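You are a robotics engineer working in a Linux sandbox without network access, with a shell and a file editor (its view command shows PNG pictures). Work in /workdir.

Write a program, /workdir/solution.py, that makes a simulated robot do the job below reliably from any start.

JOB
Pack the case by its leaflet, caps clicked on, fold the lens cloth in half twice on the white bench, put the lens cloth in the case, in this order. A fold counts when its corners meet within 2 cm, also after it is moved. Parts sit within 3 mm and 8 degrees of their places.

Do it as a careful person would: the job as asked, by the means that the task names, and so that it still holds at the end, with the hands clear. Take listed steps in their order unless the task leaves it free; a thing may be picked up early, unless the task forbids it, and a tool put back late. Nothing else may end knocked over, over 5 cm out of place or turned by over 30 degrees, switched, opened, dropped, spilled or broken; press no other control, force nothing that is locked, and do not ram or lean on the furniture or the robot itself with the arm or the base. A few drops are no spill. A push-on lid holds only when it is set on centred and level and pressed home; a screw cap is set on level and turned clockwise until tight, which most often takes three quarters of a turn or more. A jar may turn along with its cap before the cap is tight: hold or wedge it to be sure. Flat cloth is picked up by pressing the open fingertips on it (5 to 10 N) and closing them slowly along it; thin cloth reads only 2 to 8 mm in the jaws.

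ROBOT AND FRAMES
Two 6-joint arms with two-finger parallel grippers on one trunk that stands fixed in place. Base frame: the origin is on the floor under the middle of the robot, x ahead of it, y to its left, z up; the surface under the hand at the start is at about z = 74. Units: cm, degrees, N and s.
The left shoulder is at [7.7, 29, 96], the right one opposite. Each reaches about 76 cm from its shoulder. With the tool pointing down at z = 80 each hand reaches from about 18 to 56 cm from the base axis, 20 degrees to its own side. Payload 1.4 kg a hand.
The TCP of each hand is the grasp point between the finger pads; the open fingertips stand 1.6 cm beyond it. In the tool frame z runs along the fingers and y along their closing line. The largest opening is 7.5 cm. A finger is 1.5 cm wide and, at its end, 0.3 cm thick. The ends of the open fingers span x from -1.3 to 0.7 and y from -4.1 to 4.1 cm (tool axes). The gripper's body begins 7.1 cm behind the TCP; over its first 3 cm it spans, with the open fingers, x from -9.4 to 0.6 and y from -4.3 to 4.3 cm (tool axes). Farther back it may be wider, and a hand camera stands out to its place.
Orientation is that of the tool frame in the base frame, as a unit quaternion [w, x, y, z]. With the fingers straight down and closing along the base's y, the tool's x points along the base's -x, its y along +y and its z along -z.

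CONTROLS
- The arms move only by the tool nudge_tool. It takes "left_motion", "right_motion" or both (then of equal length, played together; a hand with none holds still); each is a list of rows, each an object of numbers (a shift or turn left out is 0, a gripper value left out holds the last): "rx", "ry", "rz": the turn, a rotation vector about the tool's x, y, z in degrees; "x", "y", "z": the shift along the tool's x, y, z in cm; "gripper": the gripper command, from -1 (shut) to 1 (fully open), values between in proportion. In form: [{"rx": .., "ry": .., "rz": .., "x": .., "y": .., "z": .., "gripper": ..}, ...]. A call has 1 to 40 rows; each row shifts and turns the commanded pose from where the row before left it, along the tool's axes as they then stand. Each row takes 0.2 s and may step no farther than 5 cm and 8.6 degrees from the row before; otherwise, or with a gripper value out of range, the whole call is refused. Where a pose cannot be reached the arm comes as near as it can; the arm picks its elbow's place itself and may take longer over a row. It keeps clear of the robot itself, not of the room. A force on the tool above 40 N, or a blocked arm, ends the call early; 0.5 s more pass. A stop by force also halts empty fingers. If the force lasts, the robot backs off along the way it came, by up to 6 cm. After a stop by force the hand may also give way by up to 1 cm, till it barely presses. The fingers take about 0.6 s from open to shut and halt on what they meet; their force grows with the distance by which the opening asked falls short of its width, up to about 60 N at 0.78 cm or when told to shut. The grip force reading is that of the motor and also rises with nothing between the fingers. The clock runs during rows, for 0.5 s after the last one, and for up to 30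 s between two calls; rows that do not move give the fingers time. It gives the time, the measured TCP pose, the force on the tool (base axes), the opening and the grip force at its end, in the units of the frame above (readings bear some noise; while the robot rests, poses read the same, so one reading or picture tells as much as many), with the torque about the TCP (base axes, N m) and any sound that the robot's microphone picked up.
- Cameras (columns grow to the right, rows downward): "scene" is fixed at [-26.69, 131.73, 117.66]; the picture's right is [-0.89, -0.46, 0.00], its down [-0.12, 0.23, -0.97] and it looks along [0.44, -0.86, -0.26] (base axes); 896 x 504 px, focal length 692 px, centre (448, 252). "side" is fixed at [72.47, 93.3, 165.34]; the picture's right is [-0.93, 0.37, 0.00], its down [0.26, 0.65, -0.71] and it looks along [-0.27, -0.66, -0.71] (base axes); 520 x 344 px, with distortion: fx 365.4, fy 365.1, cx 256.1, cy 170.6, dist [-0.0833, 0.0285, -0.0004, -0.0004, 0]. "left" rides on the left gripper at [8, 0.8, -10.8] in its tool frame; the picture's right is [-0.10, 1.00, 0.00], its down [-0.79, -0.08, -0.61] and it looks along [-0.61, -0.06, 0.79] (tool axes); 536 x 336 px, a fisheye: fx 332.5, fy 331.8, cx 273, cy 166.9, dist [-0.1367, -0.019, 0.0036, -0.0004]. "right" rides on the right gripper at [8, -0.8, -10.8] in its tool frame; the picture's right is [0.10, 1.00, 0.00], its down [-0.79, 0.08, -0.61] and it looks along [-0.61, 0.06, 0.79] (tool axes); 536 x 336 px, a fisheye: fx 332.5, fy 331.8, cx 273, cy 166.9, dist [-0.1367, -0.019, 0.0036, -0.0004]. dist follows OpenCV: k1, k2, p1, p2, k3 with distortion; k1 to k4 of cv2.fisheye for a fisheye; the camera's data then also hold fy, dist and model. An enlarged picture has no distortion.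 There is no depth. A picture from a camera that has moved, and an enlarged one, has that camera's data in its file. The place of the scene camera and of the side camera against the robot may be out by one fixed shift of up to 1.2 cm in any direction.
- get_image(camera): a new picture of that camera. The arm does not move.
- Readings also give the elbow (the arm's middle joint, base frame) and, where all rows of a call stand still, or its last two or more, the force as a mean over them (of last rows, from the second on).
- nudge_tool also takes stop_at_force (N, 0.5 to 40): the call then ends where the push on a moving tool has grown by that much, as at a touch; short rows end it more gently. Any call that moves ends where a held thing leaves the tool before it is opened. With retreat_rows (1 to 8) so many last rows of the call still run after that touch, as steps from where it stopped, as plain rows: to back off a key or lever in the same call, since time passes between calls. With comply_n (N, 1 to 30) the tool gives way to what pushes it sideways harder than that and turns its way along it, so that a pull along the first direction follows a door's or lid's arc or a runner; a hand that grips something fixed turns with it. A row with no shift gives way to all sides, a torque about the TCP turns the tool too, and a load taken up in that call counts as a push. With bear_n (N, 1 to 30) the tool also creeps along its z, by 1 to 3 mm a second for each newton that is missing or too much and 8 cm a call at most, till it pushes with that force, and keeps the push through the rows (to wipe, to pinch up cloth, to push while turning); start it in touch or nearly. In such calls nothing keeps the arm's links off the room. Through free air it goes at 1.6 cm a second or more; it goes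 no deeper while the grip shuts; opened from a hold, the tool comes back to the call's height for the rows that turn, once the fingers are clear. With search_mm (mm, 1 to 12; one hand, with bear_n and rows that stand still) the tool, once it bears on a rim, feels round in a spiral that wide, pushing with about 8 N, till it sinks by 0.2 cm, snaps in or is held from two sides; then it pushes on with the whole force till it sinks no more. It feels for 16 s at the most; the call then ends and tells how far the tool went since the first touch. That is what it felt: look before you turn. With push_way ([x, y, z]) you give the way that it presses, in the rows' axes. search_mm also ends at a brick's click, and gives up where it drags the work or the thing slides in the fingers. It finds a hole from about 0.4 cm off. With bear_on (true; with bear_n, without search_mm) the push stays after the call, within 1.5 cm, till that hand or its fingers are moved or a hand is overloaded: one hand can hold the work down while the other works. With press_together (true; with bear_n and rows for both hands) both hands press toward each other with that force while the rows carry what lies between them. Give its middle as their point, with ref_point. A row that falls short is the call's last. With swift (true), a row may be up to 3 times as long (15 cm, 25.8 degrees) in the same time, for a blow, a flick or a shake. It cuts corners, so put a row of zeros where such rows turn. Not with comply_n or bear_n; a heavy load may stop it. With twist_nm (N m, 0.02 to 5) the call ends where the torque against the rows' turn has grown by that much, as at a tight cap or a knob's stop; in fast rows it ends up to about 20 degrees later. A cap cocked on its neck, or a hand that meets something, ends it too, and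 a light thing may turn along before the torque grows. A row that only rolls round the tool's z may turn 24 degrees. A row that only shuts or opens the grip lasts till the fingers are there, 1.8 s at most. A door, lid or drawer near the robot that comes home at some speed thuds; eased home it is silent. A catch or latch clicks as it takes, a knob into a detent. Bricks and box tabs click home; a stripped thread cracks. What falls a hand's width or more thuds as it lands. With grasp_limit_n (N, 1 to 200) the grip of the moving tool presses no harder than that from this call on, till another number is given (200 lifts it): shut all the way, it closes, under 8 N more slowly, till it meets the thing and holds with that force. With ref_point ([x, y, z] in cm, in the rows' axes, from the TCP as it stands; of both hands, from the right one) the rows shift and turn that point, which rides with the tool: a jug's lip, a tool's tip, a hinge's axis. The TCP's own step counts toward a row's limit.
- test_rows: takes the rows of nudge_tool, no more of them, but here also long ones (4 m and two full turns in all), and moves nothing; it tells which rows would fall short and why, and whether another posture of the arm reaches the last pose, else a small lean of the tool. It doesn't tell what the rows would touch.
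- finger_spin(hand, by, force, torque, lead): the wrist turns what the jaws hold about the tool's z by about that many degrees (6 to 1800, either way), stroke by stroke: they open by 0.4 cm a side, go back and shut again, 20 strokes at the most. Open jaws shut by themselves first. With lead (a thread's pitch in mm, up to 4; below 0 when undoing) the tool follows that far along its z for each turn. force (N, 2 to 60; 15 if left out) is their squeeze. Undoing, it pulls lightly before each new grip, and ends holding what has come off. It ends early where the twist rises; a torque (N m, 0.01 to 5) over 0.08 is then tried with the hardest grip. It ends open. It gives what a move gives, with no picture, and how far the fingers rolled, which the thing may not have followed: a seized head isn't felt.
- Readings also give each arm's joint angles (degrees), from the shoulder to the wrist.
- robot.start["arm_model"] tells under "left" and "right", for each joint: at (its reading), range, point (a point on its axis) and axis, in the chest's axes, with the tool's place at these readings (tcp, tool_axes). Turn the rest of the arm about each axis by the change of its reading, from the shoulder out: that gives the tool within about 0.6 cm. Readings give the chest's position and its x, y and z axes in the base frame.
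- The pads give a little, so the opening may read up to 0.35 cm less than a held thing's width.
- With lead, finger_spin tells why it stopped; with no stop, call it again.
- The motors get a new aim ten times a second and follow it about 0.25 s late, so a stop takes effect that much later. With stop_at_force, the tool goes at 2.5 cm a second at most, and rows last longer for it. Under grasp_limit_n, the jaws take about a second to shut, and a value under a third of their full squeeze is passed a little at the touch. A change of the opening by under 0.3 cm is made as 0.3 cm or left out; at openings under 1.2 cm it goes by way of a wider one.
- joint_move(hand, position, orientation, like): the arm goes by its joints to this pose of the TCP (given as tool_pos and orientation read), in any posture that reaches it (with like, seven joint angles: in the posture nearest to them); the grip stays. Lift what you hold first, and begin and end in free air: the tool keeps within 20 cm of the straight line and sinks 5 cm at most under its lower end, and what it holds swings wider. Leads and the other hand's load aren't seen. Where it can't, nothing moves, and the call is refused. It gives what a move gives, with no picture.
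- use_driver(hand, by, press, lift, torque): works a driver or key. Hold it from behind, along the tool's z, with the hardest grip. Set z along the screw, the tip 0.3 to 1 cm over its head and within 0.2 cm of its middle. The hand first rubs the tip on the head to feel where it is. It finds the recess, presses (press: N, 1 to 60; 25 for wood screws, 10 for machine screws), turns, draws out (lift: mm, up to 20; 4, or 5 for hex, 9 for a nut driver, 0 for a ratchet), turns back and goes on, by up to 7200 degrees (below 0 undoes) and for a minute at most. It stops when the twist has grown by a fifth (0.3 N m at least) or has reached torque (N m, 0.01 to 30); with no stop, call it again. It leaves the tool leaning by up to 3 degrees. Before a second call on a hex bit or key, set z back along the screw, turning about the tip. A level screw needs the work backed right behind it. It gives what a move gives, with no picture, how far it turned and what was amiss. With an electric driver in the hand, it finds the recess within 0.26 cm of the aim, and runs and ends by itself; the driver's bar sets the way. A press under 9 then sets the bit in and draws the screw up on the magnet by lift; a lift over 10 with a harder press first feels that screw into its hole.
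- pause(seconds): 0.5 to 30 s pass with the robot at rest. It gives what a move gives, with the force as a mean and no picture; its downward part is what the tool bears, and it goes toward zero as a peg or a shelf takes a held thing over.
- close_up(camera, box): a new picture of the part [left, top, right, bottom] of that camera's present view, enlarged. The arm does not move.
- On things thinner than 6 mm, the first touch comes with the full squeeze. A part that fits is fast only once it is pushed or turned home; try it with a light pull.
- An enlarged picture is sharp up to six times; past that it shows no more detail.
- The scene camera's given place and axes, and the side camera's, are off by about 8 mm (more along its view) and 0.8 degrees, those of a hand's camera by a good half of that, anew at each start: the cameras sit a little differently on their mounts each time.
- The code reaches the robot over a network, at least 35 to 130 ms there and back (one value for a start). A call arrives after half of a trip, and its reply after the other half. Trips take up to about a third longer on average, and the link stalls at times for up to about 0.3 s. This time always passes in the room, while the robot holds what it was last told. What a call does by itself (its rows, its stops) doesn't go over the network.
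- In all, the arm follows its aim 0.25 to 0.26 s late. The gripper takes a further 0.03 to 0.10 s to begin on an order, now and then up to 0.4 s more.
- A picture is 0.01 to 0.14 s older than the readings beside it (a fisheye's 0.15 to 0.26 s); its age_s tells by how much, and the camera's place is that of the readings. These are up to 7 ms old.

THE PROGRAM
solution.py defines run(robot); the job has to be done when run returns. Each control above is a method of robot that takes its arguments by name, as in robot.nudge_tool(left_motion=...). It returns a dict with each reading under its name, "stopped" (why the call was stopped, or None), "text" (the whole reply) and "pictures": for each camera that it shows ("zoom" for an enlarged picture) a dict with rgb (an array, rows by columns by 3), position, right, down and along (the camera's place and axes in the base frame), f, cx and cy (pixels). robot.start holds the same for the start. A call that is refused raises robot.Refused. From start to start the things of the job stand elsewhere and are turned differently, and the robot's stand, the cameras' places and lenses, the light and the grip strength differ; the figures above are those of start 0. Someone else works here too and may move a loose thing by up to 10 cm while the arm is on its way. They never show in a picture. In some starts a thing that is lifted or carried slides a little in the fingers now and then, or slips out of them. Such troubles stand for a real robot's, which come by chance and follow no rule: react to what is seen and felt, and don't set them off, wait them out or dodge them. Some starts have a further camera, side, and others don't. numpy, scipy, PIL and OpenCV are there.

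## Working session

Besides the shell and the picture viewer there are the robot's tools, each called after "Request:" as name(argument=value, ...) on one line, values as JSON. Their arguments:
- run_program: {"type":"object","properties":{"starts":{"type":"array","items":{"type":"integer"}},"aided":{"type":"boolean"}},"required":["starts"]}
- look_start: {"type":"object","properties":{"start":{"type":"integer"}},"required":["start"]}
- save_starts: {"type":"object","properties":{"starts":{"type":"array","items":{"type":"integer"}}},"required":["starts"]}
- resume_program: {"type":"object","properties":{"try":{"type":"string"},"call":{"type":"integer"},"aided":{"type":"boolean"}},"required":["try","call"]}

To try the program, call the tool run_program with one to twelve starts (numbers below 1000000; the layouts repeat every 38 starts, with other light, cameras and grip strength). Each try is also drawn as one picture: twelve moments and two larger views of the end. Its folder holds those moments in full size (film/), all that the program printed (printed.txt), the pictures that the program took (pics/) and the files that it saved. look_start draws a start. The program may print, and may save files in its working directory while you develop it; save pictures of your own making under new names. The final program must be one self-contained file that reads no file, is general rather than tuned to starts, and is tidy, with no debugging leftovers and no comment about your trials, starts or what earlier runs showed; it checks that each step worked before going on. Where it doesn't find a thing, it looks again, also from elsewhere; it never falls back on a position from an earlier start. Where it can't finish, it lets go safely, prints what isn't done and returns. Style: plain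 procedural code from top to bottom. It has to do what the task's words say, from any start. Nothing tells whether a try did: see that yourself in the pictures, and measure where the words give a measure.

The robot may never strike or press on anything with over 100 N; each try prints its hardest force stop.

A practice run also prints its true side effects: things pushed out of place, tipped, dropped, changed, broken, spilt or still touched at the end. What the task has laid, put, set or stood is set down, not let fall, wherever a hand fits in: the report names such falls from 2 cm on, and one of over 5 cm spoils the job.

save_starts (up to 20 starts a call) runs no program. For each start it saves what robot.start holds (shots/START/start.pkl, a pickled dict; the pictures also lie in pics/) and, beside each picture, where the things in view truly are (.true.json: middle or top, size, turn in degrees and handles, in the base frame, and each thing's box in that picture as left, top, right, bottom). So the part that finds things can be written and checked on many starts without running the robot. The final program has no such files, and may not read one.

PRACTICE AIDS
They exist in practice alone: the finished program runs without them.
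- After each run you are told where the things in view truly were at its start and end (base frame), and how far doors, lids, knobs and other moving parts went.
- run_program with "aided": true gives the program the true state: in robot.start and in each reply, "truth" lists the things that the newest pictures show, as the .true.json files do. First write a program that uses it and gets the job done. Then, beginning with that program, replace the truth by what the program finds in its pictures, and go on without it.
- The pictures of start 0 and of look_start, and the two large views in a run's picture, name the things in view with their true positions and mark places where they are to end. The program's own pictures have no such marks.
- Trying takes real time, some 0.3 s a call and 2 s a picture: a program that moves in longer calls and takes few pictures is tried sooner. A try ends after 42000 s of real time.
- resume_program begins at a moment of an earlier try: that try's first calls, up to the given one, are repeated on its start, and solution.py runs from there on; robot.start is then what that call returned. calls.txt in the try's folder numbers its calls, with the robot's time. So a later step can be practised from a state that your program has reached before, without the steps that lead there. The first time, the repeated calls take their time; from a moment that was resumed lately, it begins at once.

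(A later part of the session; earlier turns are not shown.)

```bash
cd /workdir/dev; cat p8.py
```

```text
# ---------------------------------------------------------------- handling the cloth

TIP = shift(.7, 0, 1.6)     # the corner of the fingertips that meets the bench
INSET = 1.2                 # how far from the cloth's side the fingertips pinch
LEANS = np.array([(turn, pitch, roll) for turn in range(-36, 37, 12) for pitch in range(-15, 46, 10)
                  for roll in range(-45, 61, 15)], float)
UPRIGHT = LEANS[(LEANS[:, 2] == 0) & (LEANS[:, 1] > 0)]
# First fold: how far past the middle each hand pinches, and its roll in laying down.
PAST, ROLL = {'left': .15, 'right': 0}, {'left': 15, 'right': 45}
GIRTH = np.array([8, 8, 8, 8, 6, 5, 4.5, 4.5, 4.5, 4.5])    # radii of an arm, from the shoulder to the hand
LOOSE, STRICT = (25, 50, 45), (10, 30, 12)      # leeways of a lean
NO_WAY = 50                 # the cost of what cannot be done
# Ways of the fingertips: distance to the side on which the cloth comes to lie, and height.
HOVER = np.array([(0, 0), (0, 7)])
LAY = np.array([(20, 14.5), (19, 12.2), (14, 10.3), (9, 7), (5, 3.5), (0, 1.2)])
GAPE = 4.7                  # opening of the fingers before they scoop
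SWING = .8                  # degrees by which the line of the hands turns for each cm of laying down
PULLS = (13, 17, 21)        # how far the strip may be drawn in as its near end is lifted
HEM = np.array([3.2, .6])   # how far the scooped corner comes to lie beyond the fingertips, ahead and to the left
SHUT = 0
STROKE = 4.4
TUCK = 1.4                  # by how much the fingers close on the top layers to take up their slack


def leaning(points, yaw, leans):
    """Tool poses with the fingertips at the points, for each lean (turn, pitch and roll) from the yaw."""
    turn, pitch, roll = np.reshape(leans, (-1, 3)).T
    R = Rotation.from_euler('ZXY', np.c_[yaw + turn, roll, 180 - pitch], degrees=True).as_matrix()
    poses = np.tile(np.eye(4), np.shape(points)[:-1] + (len(R), 1, 1))
    poses[..., :3, :3], poses[..., :3, 3] = R, np.asarray(points)[..., None, :] - R @ TIP[:3, 3]
    return poses


def way_points(places, line, way):
    """The points of a way that ends at each of the places, coming from the left of the line."""
    xy = np.reshape(places, (-1, 1, 2)) + way[:, :1] * direction(line + 90)
    return np.dstack([xy, np.broadcast_to(BENCH + way[:, 1], xy.shape[:2])])


def lean_costs(hand, points, yaw, leans, liked=(0, 15, 0), fence=(0, np.inf), leeway=LOOSE):
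    """What each lean costs at each point; much if out of reach, in the way of things, or beyond the fence.

    The fence keeps the hands apart. It is given by its bearing and its distance from the fingertips.
    """
    hull = hand_points(5)[::2] - TIP[:3, 3]
    cloud = hull[hull[:, 2] < -3] @ leaning(np.zeros(3), yaw, leans)[:, :3, :3].transpose(0, 2, 1)
    room = joint_room(hand, leaning(points, yaw, leans))
    free = (room > -8) & ((cloud[..., :2] @ direction(fence[0])).max(1) < fence[1])
    index = np.nonzero(free)
    cloud = points[index[:-1]][:, None] + cloud[index[-1]]
    free[index] = (on_map(W['floor'], cloud) < cloud[..., 2] - 1).all(1)
    return (3 * np.exp(-np.maximum(room, -8) / 3) + NO_WAY * (room < 0) + 9 * NO_WAY * ~free
            + (((leans - liked) / leeway) ** 2).sum(1))


def line_ends(middles, line, span):
    """Place, yaw and fence of each hand on a line: far apart both face along it, close together they face each other."""
    left, right = (middles + s * span / 2 * direction(line) for s in (1, -1))
    if span > 20:
        return {'right': (right, line, (line, 7.5)), 'left': (left, line, (line + 180, span - 9))}
    return {'right': (right, line, (line, 3.5)), 'left': (left, line + 180, (line + 180, 3.5))}


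def skeleton(hand, poses):
    """Middles of balls, with the radii in GIRTH, that fill the arm at each of the poses."""
    q = np.radians(joints_for(hand, poses))
    out = np.c_[direction(-SIDE[hand] * np.degrees(q[:, 0])), np.zeros(len(q))]
    angles = np.c_[q[:, 1], q[:, 1] + q[:, 2] - np.pi / 2, q[:, 1] + q[:, 2]][:, [0, 0, 0, 1, 2, 2, 2, 2], None]
    links = np.array([8.8, 8.8, 8.8, 6, 6.1, 6.1, 6.1, 6.1])[:, None] * (np.sin(angles) * out[:, None] + np.cos(angles) * [0, 0, 1])
    arm = [6, 30 * SIDE[hand], 96] + 2 * out[:, None] + np.cumsum(links, 1)
    return np.hstack([arm, placed_points(poses, np.array([(-4.4, 0, -16.6), (-4.4, 0, -11)]))])


def lean_pair(point, line, span, liked, leeway=LOOSE):
    """The cost and the poses of the best leans for both hands around a point, with the arms clear of each other."""
    costs, poses, balls = [], [], []
    for hand, (place, yaw, fence) in line_ends(point[:2], line, span).items():
        cost = lean_costs(hand, np.r_[place, point[2]][None], yaw, LEANS, liked[hand], fence, leeway)[0]
        good = cost.argsort()[:60]
        costs.append(cost[good])
        poses.append(leaning(np.r_[place, point[2]], yaw, LEANS[good]))
        balls.append(skeleton(hand, poses[-1]))
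    gaps = (norm(balls[0][:, None, :, None] - balls[1][:, None]) - GIRTH[:, None] - GIRTH).min((2, 3))
    cost = costs[0][:, None] + costs[1] + np.exp(np.minimum(4 - gaps, 6))
    i, j = np.unravel_index(cost.argmin(), cost.shape)
    note(('gap', gaps[i, j]))
    return cost[i, j], {'right': poses[0][i], 'left': poses[1][j]}


def both_cost(middles, line, span, way):
    """For each middle the cost of having both hands upright on the line, at the heights of the way."""
    return sum(lean_costs(hand, way_points(places, line, way), yaw, UPRIGHT, fence=fence).mean(1).min(-1)
               for hand, (places, yaw, fence) in line_ends(middles, line, span).items())


def lay_cost(end, line, span):
    """The cost of drawing the hanging cloth down till the fingertips are around the end."""
    liked, way = {hand: (0, 20, ROLL[hand]) for hand in SIDE}, LAY[[0, 3, -1]]
    return np.mean([lean_pair(point, line + SWING * aside, span, liked, LOOSE if aside else STRICT)[0]
                    for point, aside in zip(way_points(end, line, way)[0], way[:, 0])])


def flip_costs(middles, line, width, length, pull):
    """For each middle of a strip, the cost of laying its near end on its far end."""
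    ahead, span = direction(line - 90), width - 2.2
    starts = middles - (length / 2 - 3) * ahead
    room = (middles - pull * ahead)[:, 0] - abs(ahead[1]) * width / 2 - W['front']
    return (both_cost(starts - ahead, line, span, HOVER) + both_cost(starts - (pull - 8) * ahead, line, span, np.array([(0, 13)]))
            + both_cost(starts + (length - 1 - pull) * ahead, line, span, HOVER) + room / 15 + NO_WAY * (room < 2) + (pull - 13) / 2)


def free_places(line, width, length, step=2.0):
    """Middles at which such a rectangle lies on the bench, clear of all things."""
    middles = grid_points(np.arange(W['front'] + 6, 62, step), np.arange(-40, 40, step))[:, :2]
    ground = spots((middles[:, None], line, width, length), *grid_points(*[np.linspace(-1, 1, 15)] * 2).T[:2])
    return middles[((on_map(W['floor'], ground) == BENCH) & (ground[..., 0] > W['front'])).all(1)]


def cheapest(options, what):
    """The rest of the option whose first entry, its cost, is the lowest."""
    best = min(options, key=lambda option: option[0], default=[np.inf])
    note(('cost', what, round(best[0], 1)))
    if best[0] > NO_WAY / 3:
        raise Trouble('there is no way to ' + what)
    return best[1:]


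def fingertips(hand):
    return (tool_now(hand) @ TIP)[:3, 3]


def set_all_fingers(hands, widths):
    return send({hand: [joints_for(hand, W['command'][hand])] * len(widths) for hand in hands}, widths)


def bear_down(hand, force):
    for _ in range(3):
        height = fingertips(hand)[2]
        press(hand, TIP, force)
        if height - fingertips(hand)[2] < .6:
            break


def land(hand, down, width, force):
    """Presses the open fingertips on the cloth at the pose."""
    glide(hand, shift(z=.8) @ down, 1.5, width)
    settle(hand, shift(z=.8) @ down, within=(.15, .15, .4, .7, .7, 3))
    glide(hand, shift(z=-.2) @ down, .4)
    bear_down(hand, force)


def pinch(hands, width, sweep=(0, 0), shut=0):
    """Closes the fingers along the cloth on which they press; gives the hands that have not got it.

    With a sweep the hands move that way meanwhile, so that the finger on that side stays where it is.
    The press is eased before the fingers shut, or cloth would jam under them.
    """
    W['squeeze'].update(dict.fromkeys(hands, 200))
    widths = np.arange(width, 1.25, -.35 if any(sweep) else -.2)
    steps = np.c_[np.outer((width - widths) / 2 + 1.3, sweep), (widths - width) / 20]
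    send({hand: [joints_for(hand, shift(*step) @ W['command'][hand]) for step in steps] for hand in hands}, widths)
    for hand in hands:
        press(hand, TIP, 1.5)
    if not set_all_fingers(hands, [shut, shut]):
        set_all_fingers(hands, [shut, shut])
    for hand in hands:
        press(hand, TIP, 0)
    return [hand for hand in hands if opening(hand) < .08]


def scoop(downs, inward):
    """Gathers all layers at an edge of the cloth: one finger sweeps in over the bench while the other stays on the cloth."""
    for hand, down in downs.items():
        tip = (down @ TIP)[:3, 3]
        land(hand, pose(rot(4.5 * np.r_[inward[1], -inward[0], 0]), tip) @ shift(*-tip) @ down, GAPE, 6)
    note('landed2')
    return pinch(downs, GAPE, inward, SHUT)


def glide_all(ends):
    follow(paths_to({hand: tool_now(hand) for hand in ends}, ends, 1))


def lift(hands, height):
    glide_all({hand: shift(z=height) @ tool_now(hand) for hand in hands})


def unpinch(hands, width):
    """Opens the fingers and lifts them off."""
    widths = np.minimum(np.arange(1.3, width + 1, .6), width)
    follow({hand: [tool_now(hand)] * len(widths) for hand in hands}, widths)
    lift(hands, 6)


def slide(piece, goal, goal_line):
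    """Draws the flat cloth over the bench under both fingertips, till its middle lies at the goal."""
    middle, line, width, length = piece
    steps = np.linspace(0, 1, 3 + int(max(norm(goal - middle), abs(goal_line - line) / 3) / 1.5))
    frames = np.array([pose(rot([0, 0, line - 90 + k * (goal_line - line)]), [*(middle + k * (goal - middle)), BENCH])
                       for k in steps])
    options = []
    for x, y, _ in grid_points(np.array([-1, 0, 1]) * (length / 2 - 5), np.array([-1, 0, 1]) * (width / 2 - 5.5)):
        way = apply(frames[-1], [x, y, 0]) - apply(frames[0], [x, y, 0])
        lead = unit(way) @ (apply(frames[0], [x, y, 0]) - frames[0][:3, 3])
        for hand in SIDE:
            for yaw in range(-180, 180, 30):
                for pitch in (5, 20, 35):
                    poses = frames @ tool([x, y, 0], yaw, pitch) @ inv(TIP)
                    room, cloud = joint_room(hand, poses).min(), placed_points(poses, hand_points(6)[::2])
                    if room > 2 and (on_map(W['floor'], cloud) < cloud[..., 2] + 1).all():
                        options.append((-norm(way) - lead + pitch / 10 + 20 / room, hand, poses))
    hand, poses = cheapest(options, 'slide the cloth into reach')
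    use(hand)
    travel(hand, shift(z=2) @ poses[0], 6)
    settle(hand, shift(z=.6) @ poses[0], within=(.5, .5, .4, .6, .6, 5))
    follow({hand: [poses[0]] * 8 + list(poses)}, bear_n=3)
    lag = (poses[-1] @ TIP)[:2, 3] - fingertips(hand)[:2]       # the soft wrist stays behind by about as much each time
    follow({hand: path_to(tool_now(hand), shift(*lag) @ poses[-1], least=8)}, bear_n=3)
    glide(hand, shift(z=4) @ tool_now(hand), 1.5)


def bring_near(piece):
    """Slides the flat cloth to where both hands reach the ends of its midline; tells whether that was needed."""
    middle, line, width, length = piece
    now, options = both_cost(middle, line, width - 2 * INSET, HOVER)[0], []
    for goal_line in range(70, 111, 10):
        middles = free_places(goal_line, width - 1, length - 1, 1.5)
        cost = both_cost(middles, goal_line, width - 2 * INSET, HOVER) + norm(middles - middle) / 40
        options += [(c + abs(goal_line - line) / 100, m, goal_line) for c, m in zip(cost, middles)]
    goal, goal_line = cheapest(options + [(now - .8, middle, line)], 'reach the cloth with both hands')
    if goal is not middle:
        slide(piece, goal, goal_line)
    return goal is not middle


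# ---------------------------------------------------------------- folding

def pose_to_see(hand, down, places):
    """The pose nearest to a hover over down at which the hand's camera shows most of the ground around the places."""
    view, wrist = W['open view'][hand], shift(-4.4, 0, -24)
    around = np.vstack([grid_points([x - 1.6, x + 1.6], [y - 1.6, y + 1.6]) for x, y in places])
    options = []
    for tilt, height, _ in grid_points(np.arange(0, 36, 5), np.arange(7, 20)):
        T = shift(z=height) @ down @ wrist @ twist([0, 0, 0, 0, tilt, 0]) @ inv(wrist)
        cloud = apply(T, hand_points(4))
        if (T @ TIP)[2, 3] > BENCH + 5.5 and (cloud[:, 2] > on_map(W['floor'], cloud) + 1.5).all():
            hidden = ~usable(view, project(view, apply(view['tool'] @ inv(T), around)))
            options.append((hidden.sum() + tilt / 25 + height / 15 + np.maximum(1 - joint_room(hand, T), 0), T))
    return cheapest(options, 'look at the cloth')[0]


def upright_lean(hand, place, yaw, fence):
    return UPRIGHT[lean_costs(hand, way_points(place, 0, HOVER), yaw, UPRIGHT, fence=fence)[0].sum(0).argmin()]


def view_from_above(hand, down, places):
    """Takes a picture of the places and then hovers over the pose."""
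    travel(hand, pose_to_see(hand, down, places), 4)
    view = look(hand)
    glide(hand, shift(z=4) @ down)
    return view


def aim_between(hand, down, piece):
    """Moves the pose for a pinch at the hand's side of the flat cloth till it is midway between the two corners."""
    line, place, out = piece[1], (down @ TIP)[:2, 3], direction(piece[1]) * SIDE[hand]
    corners, ahead = spots(piece, [1, -1], SIDE[hand]), direction(line - 90)
    view = view_from_above(hand, down, corners)
    seen = [see_corner(view, corner, bearing(corner - piece[0])) for corner in corners]
    edge = see_edge(view, place + INSET * out - 2.5 * ahead, 5 * ahead, -out)
    moved = [ahead @ (found - corner) for found, corner in zip(seen, corners) if found is not None]
    note(('aim', hand, *seen, edge))
    if edge is None and not moved:
        raise Trouble('the cloth is not where it was')
    return shift(*((np.mean(moved) if moved else 0) + PAST[hand]) * ahead - (edge or 0) * out) @ down


def move_line(point, line, span, liked, leeway=LOOSE, width=None):
    """Brings the fingertips of both hands together onto a line around a point; with a width they open on the way."""
    left, right = fingertips('left'), fingertips('right')
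    start, start_line, ways = (left + right) / 2, bearing(left - right), {hand: [tool_now(hand)] for hand in SIDE}
    for k in np.linspace(0, 1, 2 + int(max(norm(point - start) / 6, abs(line - start_line) / 15)))[1:]:
        cost, poses = lean_pair(start + k * (point - start), start_line + k * (line - start_line), span, liked, leeway)
        note(('pair', cost))
        for hand, way in paths_to({hand: way[-1] for hand, way in ways.items()}, poses, .4 if width else 1.5, 4).items():
            ways[hand] += way
    widths = width and np.minimum(opening('left') + .7 * np.arange(2, len(ways['left']) + 1), width)
    if not follow({hand: way[1:] for hand, way in ways.items()}, widths) or min(map(opening, SIDE)) < .06:
        raise Trouble('the cloth slipped from the fingers')
    return poses


def plan_strip(piece):
    """Where the fingertips end the first fold, and on what line, so that both hands reach the strip for the second."""
    middle, line, width, length = piece
    span, options = width - 2 * INSET, []
    for goal_line in range(-20, 31, 10):
        middles, left = free_places(goal_line, width + 3, length / 2 + 3, 1.5), direction(goal_line + 90)
        ends = middles - (length / 4 - 2.3) * left
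        cost = np.min([sum(flip_costs(middles + astray * left, goal_line + 90, length / 2, width, pull) for astray in (0, 2.5)) / 2
                       for pull in PULLS], 0) + norm(middles - middle) / 100
        for i in (cost + both_cost(ends, goal_line, span, LAY[-1:]) / 10).argsort()[:12]:
            options.append((cost[i] + lay_cost(ends[i], goal_line, span) + abs(goal_line) / 100, ends[i], goal_line))
    return cheapest(options, 'lay down the folded cloth')


def fold_first(piece):
    """Lifts the cloth by both ends of its midline, so that the halves hang together, and draws it down as a strip."""
    middle, line, width, length = piece
    W['floor'] = floor_map(1.7)
    goal, goal_line = plan_strip(piece)
    W['floor'] = floor_map(.8)
    leans, downs = {}, {}
    park('left')
    for hand, (place, yaw, fence) in line_ends(middle, line, width - 2 * INSET).items():
        leans[hand] = upright_lean(hand, place, yaw, fence)
        downs[hand] = aim_between(hand, leaning(np.r_[place, BENCH], yaw, leans[hand])[0], piece)
    note(('fold', goal, goal_line, *leans.values()))
    empty = list(downs)
    for gape in (4.2, 4.6, 5.2):
        for hand in empty:
            land(hand, downs[hand], gape, 8)
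        pinch(empty, gape)
        lift(empty, 1.5)
        empty = [hand for hand in SIDE if opening(hand) < .08]
        if not empty:
            break
        note(('aim', 'again', empty))
        lift(empty, 2)
    else:
        raise Trouble('the hands did not get the cloth')
    note('pinched')
    left, right = fingertips('left'), fingertips('right')
    span, rolled = norm(left - right) - .3, {hand: (0, leans[hand][1], ROLL[hand]) for hand in SIDE}
    lift(SIDE, 2)
    move_line((left + right) / 2 + [0, 0, 15.5], bearing(left - right), span, leans)
    for k, point in enumerate(way_points(goal, goal_line, LAY)[0]):
        move_line(point, goal_line + SWING * LAY[k, 0], span, *((leans,) if k < 1 else (rolled,) if k < 4 else (rolled, STRICT)))
    unpinch(SIDE, 3.5)
    note('rel')
    park_both()
    return goal + (length / 4 - 2.3) * direction(goal_line + 90), goal_line + 90, length / 2, width


def scoop_end(piece):
    """Scoops up both layers of the strip's near end. Gives the leans, and how far from the side the left hand holds."""
    _, line, width, _ = piece
    axes = direction(line + np.array([-90, 0]))
    ends = line_ends(spots(piece, -1, 0) + (GAPE / 2 - .9) * axes[0], line, width - 2.2)
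    leans, corners, empty = {hand: upright_lean(hand, *end) for hand, end in ends.items()}, {}, list(ends)
    park('left')
    for _ in range(4):
        downs = {}
        for hand in empty:
            corner, down = spots(piece, -1, SIDE[hand]), leaning(np.r_[ends[hand][0], BENCH], ends[hand][1], leans[hand])[0]
            seen = see_corner(view_from_above(hand, down, [corner]), corner, line + 90 - 45 * SIDE[hand])
            note(('aim', hand, corner, seen))
            corners[hand] = corner if seen is None else seen
            downs[hand] = shift(*corners[hand] - corner) @ down
        empty = scoop(downs, axes[0])
        if opening('left') > .6:        # cloth that is jammed across the fingers is not held well
            empty.append('left')
        note('shut2')
        if not empty:
            inset, holds = (corners['left'] - fingertips('left')[:2]) @ axes[1], {hand: tool_now(hand) for hand in SIDE}
            glide_all({hand: shift(*.9 * axes[0], 4) @ T for hand, T in holds.items()})
            left_behind = cloth_share(look('left'), corners['left'] + [1.2, -1.5] @ axes, .8)
            note(('aim', 'behind', round(left_behind, 2)))
            note('lifted2')
            empty = [hand for hand in SIDE if opening(hand) < .08 or hand == 'left' and left_behind > .4]
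            if not empty:
                return leans, inset
            glide_all({hand: shift(*-axes[0] * (hand in empty), .5) @ T for hand, T in holds.items()})
        unpinch(empty, 3)
    raise Trouble('the hands do not get both layers of the cloth')


def fold_second(piece):
    """Lays the strip's near end on its far end and strokes it flat."""
    middle, line, width, length = piece
    axes = direction(line + np.array([-90, 0]))
    pull = cheapest([(flip_costs(middle[None], line, width, length, pull)[0] / 5, pull) for pull in PULLS], 'fold the strip')[0]
    leans, inset = scoop_end(piece)
    start, across = (fingertips('left') + fingertips('right'))[:2] / 2, (fingertips('left') - fingertips('right'))[:2]
    span, turn = norm(across) - .2, 0
    for along, z in (6.1 - pull, 13), (9.1 - pull, 10.5):
        move_line(np.r_[start + along * axes[0], BENCH + z], bearing(across), span, leans)
    note('way2')
    far = spots(piece, 1, 1) + [-pull, 1.3] @ axes
    for along, aside, z in (-5, 1.5, 5), (-2.5, 1.5, 2.7), (0, .5, 1.8), (0, 0, .8):
        end = far + ([along, aside - inset] - HEM) @ axes - span / 2 * direction(line + turn)
        poses = move_line(np.r_[end, BENCH + z], line + turn, span, leans, STRICT)
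        seen = see_corner(look('left'), far, line - 45) if aside else None
        note(('aim', 'far', far, seen, round(inset, 1)))
        far = far if seen is None else seen
        other = see_corner(look('right'), far - width * axes[1], line - 135, height=1.2) if aside and not along else None
        turn = turn if other is None else np.clip(bearing(far - other) - line, -6, 6)
    for hand, T in poses.items():
        settle(hand, T @ TIP, TIP, (.15, .15, .3, 4, 4, 8), 4)
    note('laid2')
    for along, z in (STROKE, .6), (STROKE, -.4), (STROKE, 2.5), (STROKE - 4.4, 2.5), (STROKE - 3.55, .9), (STROKE - 3.55, -.2):
        move_line(np.r_[end + along * axes[0], BENCH + z], line + turn, span, leans, STRICT, 3.4)
        if along == STROKE and z != .6: note('stroked2')
    bear_down('left', 6)
    note('borne2')
    widths = np.linspace(3.4, 3.4 - TUCK, 5)
    set_fingers('left', widths[1:])
    note('nipped2')
    set_fingers('left', widths[-2::-1])
    press('left', TIP, 0)
    note('opened2')
    move_line(np.r_[end + (STROKE - 3.55) * axes[0], BENCH + 7], line + turn, span, leans)
    note('rel2')
    park('right')
    W['active'] = 'left'
    return far - [length / 4, width / 2] @ axes, line, width, length / 2


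# ---------------------------------------------------------------- bringing the folded cloth into the case

NIP = 2.5       # how far from the closed corner the fingertips pinch
TRAIL = 10.0    # how far behind the fingertips lies the point about which the dragged cloth turns
LANE = -21.0    # the x, in the case's frame, along which it passes the case


def drag_way(place, course, reach):
    """Points of the fingertips and courses that draw the cloth along the front of the case and slantwise into the bay.

    The cloth's middle is reach behind the fingertips.
    """
    case = W['scene']['case']
    slant = direction(45)
    pivot = apply(inv(case), np.r_[place - TRAIL * direction(course), BENCH])[:2]
    stations = [(LANE, min(pivot[1] - 8, CASE_HALF[1] + 12)), BAY_MIDDLE + LANE * slant / slant[0],
                BAY_MIDDLE - (TRAIL - reach + .8) * slant]
    stations = stations[2 if pivot[1] - pivot[0] < BAY_MIDDLE[1] + 4 else 1 if pivot[1] < CASE_HALF[1] + 14 else 0:]
    pivots, courses = [pivot], [course - bearing(case[:, 0])]
    for station in stations:
        turn = (bearing(station - pivots[-1]) - courses[-1] + 180) % 360 - 180
        swing, run = 1 + int(abs(turn) / 9), 1 + int(norm(station - pivots[-1]) / 2)
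        pivots += [pivots[-1]] * swing + list(np.linspace(pivots[-1], station, run + 1)[1:])
        courses += list(courses[-1] + turn * np.minimum(np.arange(1, swing + run + 1) / swing, 1))
    xy = np.array(pivots) + TRAIL * direction(np.array(courses))
    outside = (abs(xy) - CASE_HALF).max(1)
    heights = np.interp(outside, [4, 8], [CASE_RIM + 1.5, 1.6])
    return apply(case, np.c_[xy, heights]), np.array(courses) + bearing(case[:, 0])


def plan_drag(points, courses):
    """The hand, its pose for the pinch and its poses along as much of the way as is best done with one hold."""
    holds = []
    for hand in SIDE:
        for flip in (0, 180):
            along = np.array([lean_costs(hand, p[None], c + flip, LEANS, (0, 20, 0))[0] for p, c in zip(points, courses)])
            take = np.array([lean_costs(hand, way_points(p[:2], 0, HOVER), c + flip, UPRIGHT, (0, 20, 0))[0].mean(0)
                             for p, c in zip(points, courses)]) + (UPRIGHT[:, 0] / 12) ** 2 + 9 * (points[:, 2:] > BENCH + 2)
            holds.append((hand, flip, along, take))
    rest = np.zeros(len(points))
    for i in range(len(points) - 2, -1, -1):
        options = [(2 + take[i].min() + np.maximum.accumulate(along[i:].min(1))[1:] + rest[i + 1:], hand, flip, along, take)
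                   for hand, flip, along, take in holds]
        cost, hand, flip, along, take = min(options, key=lambda option: option[0].min())
        rest[i] = cost.min()
    cheapest([(rest[0] - 4,)], 'bring the cloth to the case')
    poses = [leaning(p, c + flip, LEANS[k])[0] for p, c, k in zip(points[:cost.argmin() + 2], courses, along.argmin(1))]
    return hand, leaning(np.r_[points[0, :2], BENCH], courses[0] + flip, UPRIGHT[take[0].argmin()])[0], poses


def drag(hand, down, poses):
    """Pinches the cloth at the pose down and draws it through the poses, as far as it stays in the fingers."""
    land(hand, down, 6, 5)
    if pinch([hand], 6):
        return
    note('nipped')
    way = sum((path_to(A, B, 1.5, 5) for A, B in zip([tool_now(hand)] + poses, poses)), [])
    for i in range(0, len(way), 12):
        if not follow({hand: way[i:i + 12]}) or opening(hand) < .08:
            return
        note('dragged')
    glide(hand, shift(z=BENCH + 1.2 - fingertips(hand)[2]) @ tool_now(hand), .6)


def stow(piece, course):
    """Draws the folded cloth by its closed corner, which points along the course, till it is seen in the bay."""
    for _ in range(7):
        middle, line, width, length = piece
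        reach = np.hypot(width, length) / 2 - NIP
        place = middle + reach * direction(course)
        points, courses = drag_way(place, course, reach)
        hand, down, poses = plan_drag(points, courses)
        note(('drag', hand, place, course, heading(down), len(poses), len(points)))
        use(hand)
        travel(hand, shift(z=7) @ down, 6)
        corner = place + NIP * direction(course)
        seen = see_corner(look(hand), corner, course, 4, .7)
        drag(hand, down if seen is None else shift(*seen - corner) @ down, poses[1:])
        course = courses[norm(points[:, :2] - fingertips(hand)[:2]).argmin()]
        piece = fingertips(hand)[:2] - reach * direction(course), course + 45, width, length
        unpinch([hand], 4.5)
        note('left')
        piece = rectangle(see_cloth(hand, piece), course + 45)
        course = piece[1] - 45
        note(('aim', 'bay', apply(inv(W['scene']['case']), [*piece[0], BENCH])[:2] - BAY_MIDDLE, piece[1:]))
        if max(piece[2:]) > 1.5 * max(width, length):
            raise Trouble('the cloth has come unfolded')
        if (abs(apply(inv(W['scene']['case']), [*piece[0], BENCH])[:2] - BAY_MIDDLE) < 3).all():
            return
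    raise Trouble('the cloth does not get into the bay')
```

```bash
cd /workdir/dev; cat p7.py p9.py
```

```text
# ---------------------------------------------------------------- seeing the cloth

CELL = .25
MAP_X, MAP_Y = np.arange(10, 95, CELL), np.arange(-55, 75, CELL)


def top_view(views, z=BENCH + .15):
    """The bench seen from above, put together from the views, and where any of them shows it."""
    places = grid_points(MAP_X, MAP_Y, z)
    total, sight = np.zeros((len(places), 3)), np.zeros(len(places))
    for view in views:
        pixels, eye = project(view, places), view['camera'][:3, 3] - places
        weight = usable(view, pixels) * (30 * eye[:, 2] / norm(eye) ** 2) ** 6
        total += sample(view['image'], pixels) * weight[:, None]
        sight += weight
    return (total / (sight[:, None] + 1e-12)).reshape(len(MAP_X), len(MAP_Y), 3), sight.reshape(len(MAP_X), -1) > .003


def yellowness(colours):
    """1 for the cloth and 0 for the bench, in light and in shade."""
    red, green, blue = np.moveaxis(colours, -1, 0)
    return np.clip((1 - blue / (green + 1e-3)) / .55, 0, 1) * (green > .7 * red) * (red > .95 * green) * (red > .25)


def find_front(views):
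    """The x at which the bench begins."""
    image, seen = top_view(views, BENCH)
    pale = (image.min(2) > .55) & (image.min(2) > .8 * image.max(2)) | (yellowness(image) > .5)
    span = abs(MAP_Y - W['scene']['case'][1, 3] - 10) < 40
    off = ((seen & ~pale)[:, span].sum(1) >= .7 * seen[:, span].sum(1))
    nearest = min(T[0, 3] for T in W['scene'].values())
    return MAP_X[off & (MAP_X < nearest)].max(initial=17) + 1


def cloth_outline(views):
    """Points around the largest yellow patch, and those of them beyond which nothing is seen."""
    image, seen = top_view(views)
    yellow = (seen & (yellowness(image) > .5)).astype(np.uint8)
    contours = cv2.findContours(cv2.morphologyEx(yellow, cv2.MORPH_OPEN, np.ones((3, 3))), cv2.RETR_EXTERNAL,
                                cv2.CHAIN_APPROX_NONE)[0]
    contour = max(contours, key=cv2.contourArea, default=None)
    if contour is None or cv2.contourArea(contour) * CELL ** 2 < 35:
        return np.zeros((0, 2)), np.zeros((0, 2))
    columns, rows = contour[:, 0].T
    outline = np.c_[MAP_X[rows], MAP_Y[columns]]
    return outline, outline[cv2.erode(seen.astype(np.uint8), np.ones((5, 5)))[rows, columns] == 0]


def rectangle(outline, line=90):
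    """The smallest rectangle around the points: middle, the axis nearest to the line, width along it, and length."""
    (x, y), sizes, angle = cv2.minAreaRect(outline.astype(np.float32))
    k = round((line - angle) / 90)
    return np.array([x, y]), angle + 90 * k, sizes[k % 2] - .5, sizes[1 - k % 2] - .5


def spots(piece, ahead, across):
    """Points of a rectangle, by shares of its half length and half width."""
    middle, line, width, length = piece
    return (middle + np.multiply.outer(ahead, direction(line - 90)) * length / 2
            + np.multiply.outer(across, direction(line)) * width / 2)


def see_cloth(hand, piece):
    """Looks at the cloth, which is thought to be this rectangle, till all of its outline is seen."""
    views, need = [], np.ones(8)
    targets = spots(piece, [-1, -1, -1, 0, 1, 1, 1, 0], [-1, 0, 1, 1, 1, 0, -1, -1])
    for attempt in range(8):
        hand, T, worth = best_view([hand] if attempt < 4 else SIDE, np.c_[targets, np.full(len(need), BENCH)], need)
        use(hand)
        travel(hand, T, FULL_OPEN)
        views.append(look(hand))
        outline, unsure = cloth_outline(views)
        if len(unsure) < .01 * len(outline):
            return outline
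        need = need * (1 - .8 * worth)
        if len(unsure):
            unsure = unsure[::1 + len(unsure) // 8]
            targets = np.vstack([targets, unsure + 3 * unit(unsure - outline.mean(0))])
            need = np.r_[need / 3, np.ones(len(unsure))]
    raise Trouble('the cloth is not in plain sight')


def see_edge(view, start, along, inward):
    """How far inward of the stretch from start to start + along the view shows an edge of the cloth, or None."""
    across = np.arange(-3, 3.01, .05)
    places = start + np.linspace(0, 1, 15)[:, None, None] * along + across[:, None] * inward
    pixels = project(view, np.dstack([places, np.full(places.shape[:2], BENCH + .15)]))
    yellow, seen = yellowness(sample(view['image'], pixels)), usable(view, pixels)
    steps = np.where(seen[:, 12:] & seen[:, :-12], yellow[:, 12:] - yellow[:, :-12], 0)
    found = [np.average(across[6:-6], weights=np.maximum(s - .7 * s.max(), 0)) for s in steps if s.max() > .5]
    return np.median(found) if len(found) > 3 else None


def see_corner(view, place, course, leg=1.5, height=.15):
    """The corner of the cloth that lies near the place and points along the course, or None if it is hidden.

    It is the corner of the right angle that just holds the cloth's tip, over legs of the given length.
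    """
    steps = np.arange(-3 - leg, 4, .05)
    places = place + steps[:, None, None] * direction(course - 45) + steps[:, None] * direction(course + 45)
    pixels = project(view, np.dstack([places, np.full(places.shape[:2], BENCH + height)]))
    seen = usable(view, pixels)
    yellow = ((yellowness(sample(view['image'], pixels)) > .5) & seen).astype(np.uint8)
    cells = np.argwhere(cv2.morphologyEx(yellow, cv2.MORPH_OPEN, np.ones((5, 5))))
    if not len(cells):
        return None
    i, j = cells[cells.sum(1) > cells.sum(1).max() - leg / .05].max(0)
    plain = 10 < min(i, j) and max(i, j) < len(steps) - 6 and seen[norm(places - places[i, j]) < .7].all()
    return places[i, j] if plain else None


def cloth_share(view, place, reach):
    """How much of the bench within reach of the place the view shows to be cloth."""
    pixels = project(view, grid_points(*(np.linspace(-reach, reach, 9) + place[:, None])))
    return (usable(view, pixels) & (yellowness(sample(view['image'], pixels)) > .5)).mean()




# ---------------------------------------------------------------- the job

def let_cloth_go():
    """Lowers what the hands hold of the cloth, lets go and gets the hands out of the way."""
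    holding = [hand for hand in SIDE if opening(hand) < 1.2]
    if holding:
        follow(paths_to({hand: tool_now(hand) for hand in holding},
                        {hand: shift(z=on_map(W['floor'], fingertips(hand)) + 1.5 - fingertips(hand)[2]) @ tool_now(hand)
                         for hand in holding}, 1))
        unpinch(holding, 4)
    back_off()
    park_both()


def fold_cloth():
    """Folds the cloth twice, looking at its outline before and after each step. Gives the packet's rectangle."""
    piece = rectangle(W['cloth']) if len(W['cloth']) else (apply(W['scene']['case'], [-8, 35, 0])[:2], 90, 40, 40)
    piece, slides = rectangle(see_cloth('left', piece)), 0
    side = (piece[2] + piece[3]) / 2
    for _ in range(10):
        try:
            if min(piece[2:]) > .75 * side:
                slides += 1
                if slides > 4 or not bring_near(piece):
                    note(('stage', 'FLAT', piece))
                    piece = fold_first(piece)
            elif piece[3] > .75 * side:
                note(('stage', 'STRIP', piece))
                piece = fold_second(piece)
            elif piece[2] < .75 * side:
                note(('stage', 'PACKET', piece))
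                return piece
        except Trouble:
            note(('trouble',))
            let_cloth_go()
        piece = rectangle(see_cloth('left', piece), piece[1])
    raise Trouble('the cloth does not get folded')


def run(robot):
    W.update({'robot': robot, 'reply': robot.start, 'heard': '', 'active': None, 'command': {}, 'open view': {},
              'scene': {}, 'lost': {}, 'missed': [], 'clicked': set(), 'adrift': set(),
              'whites': {hand: [] for hand in SIDE}})
    for key, value in (('offset', np.zeros(6)), ('drift', np.zeros(3)), ('mount', np.eye(4)), ('sag', np.zeros(6)),
                       ('squeeze', 200)):
        W[key] = dict.fromkeys(SIDE, value)
    to_do = ['packing the case', 'folding the cloth', 'putting the cloth in the case']
    try:
        views = survey()
        W['front'], W['cloth'] = find_front(views), cloth_outline(views)[0]
        pack_case()
        to_do.pop(0)
        note(('stage', 'PACKED', None))
        W['floor'] = floor_map(1.5)
        packet = fold_cloth()
        to_do.pop(0)
        stow(packet, packet[1] + 135)
        to_do.pop(0)
        park(W['active'])
    except Trouble as trouble:
        note(('trouble',))
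        print('Not done: %s, as %s.' % (', '.join(to_do) or 'parking the hand', trouble))
        with contextlib.suppress(Trouble):
            let_cloth_go() if 'floor' in W else back_off()
```

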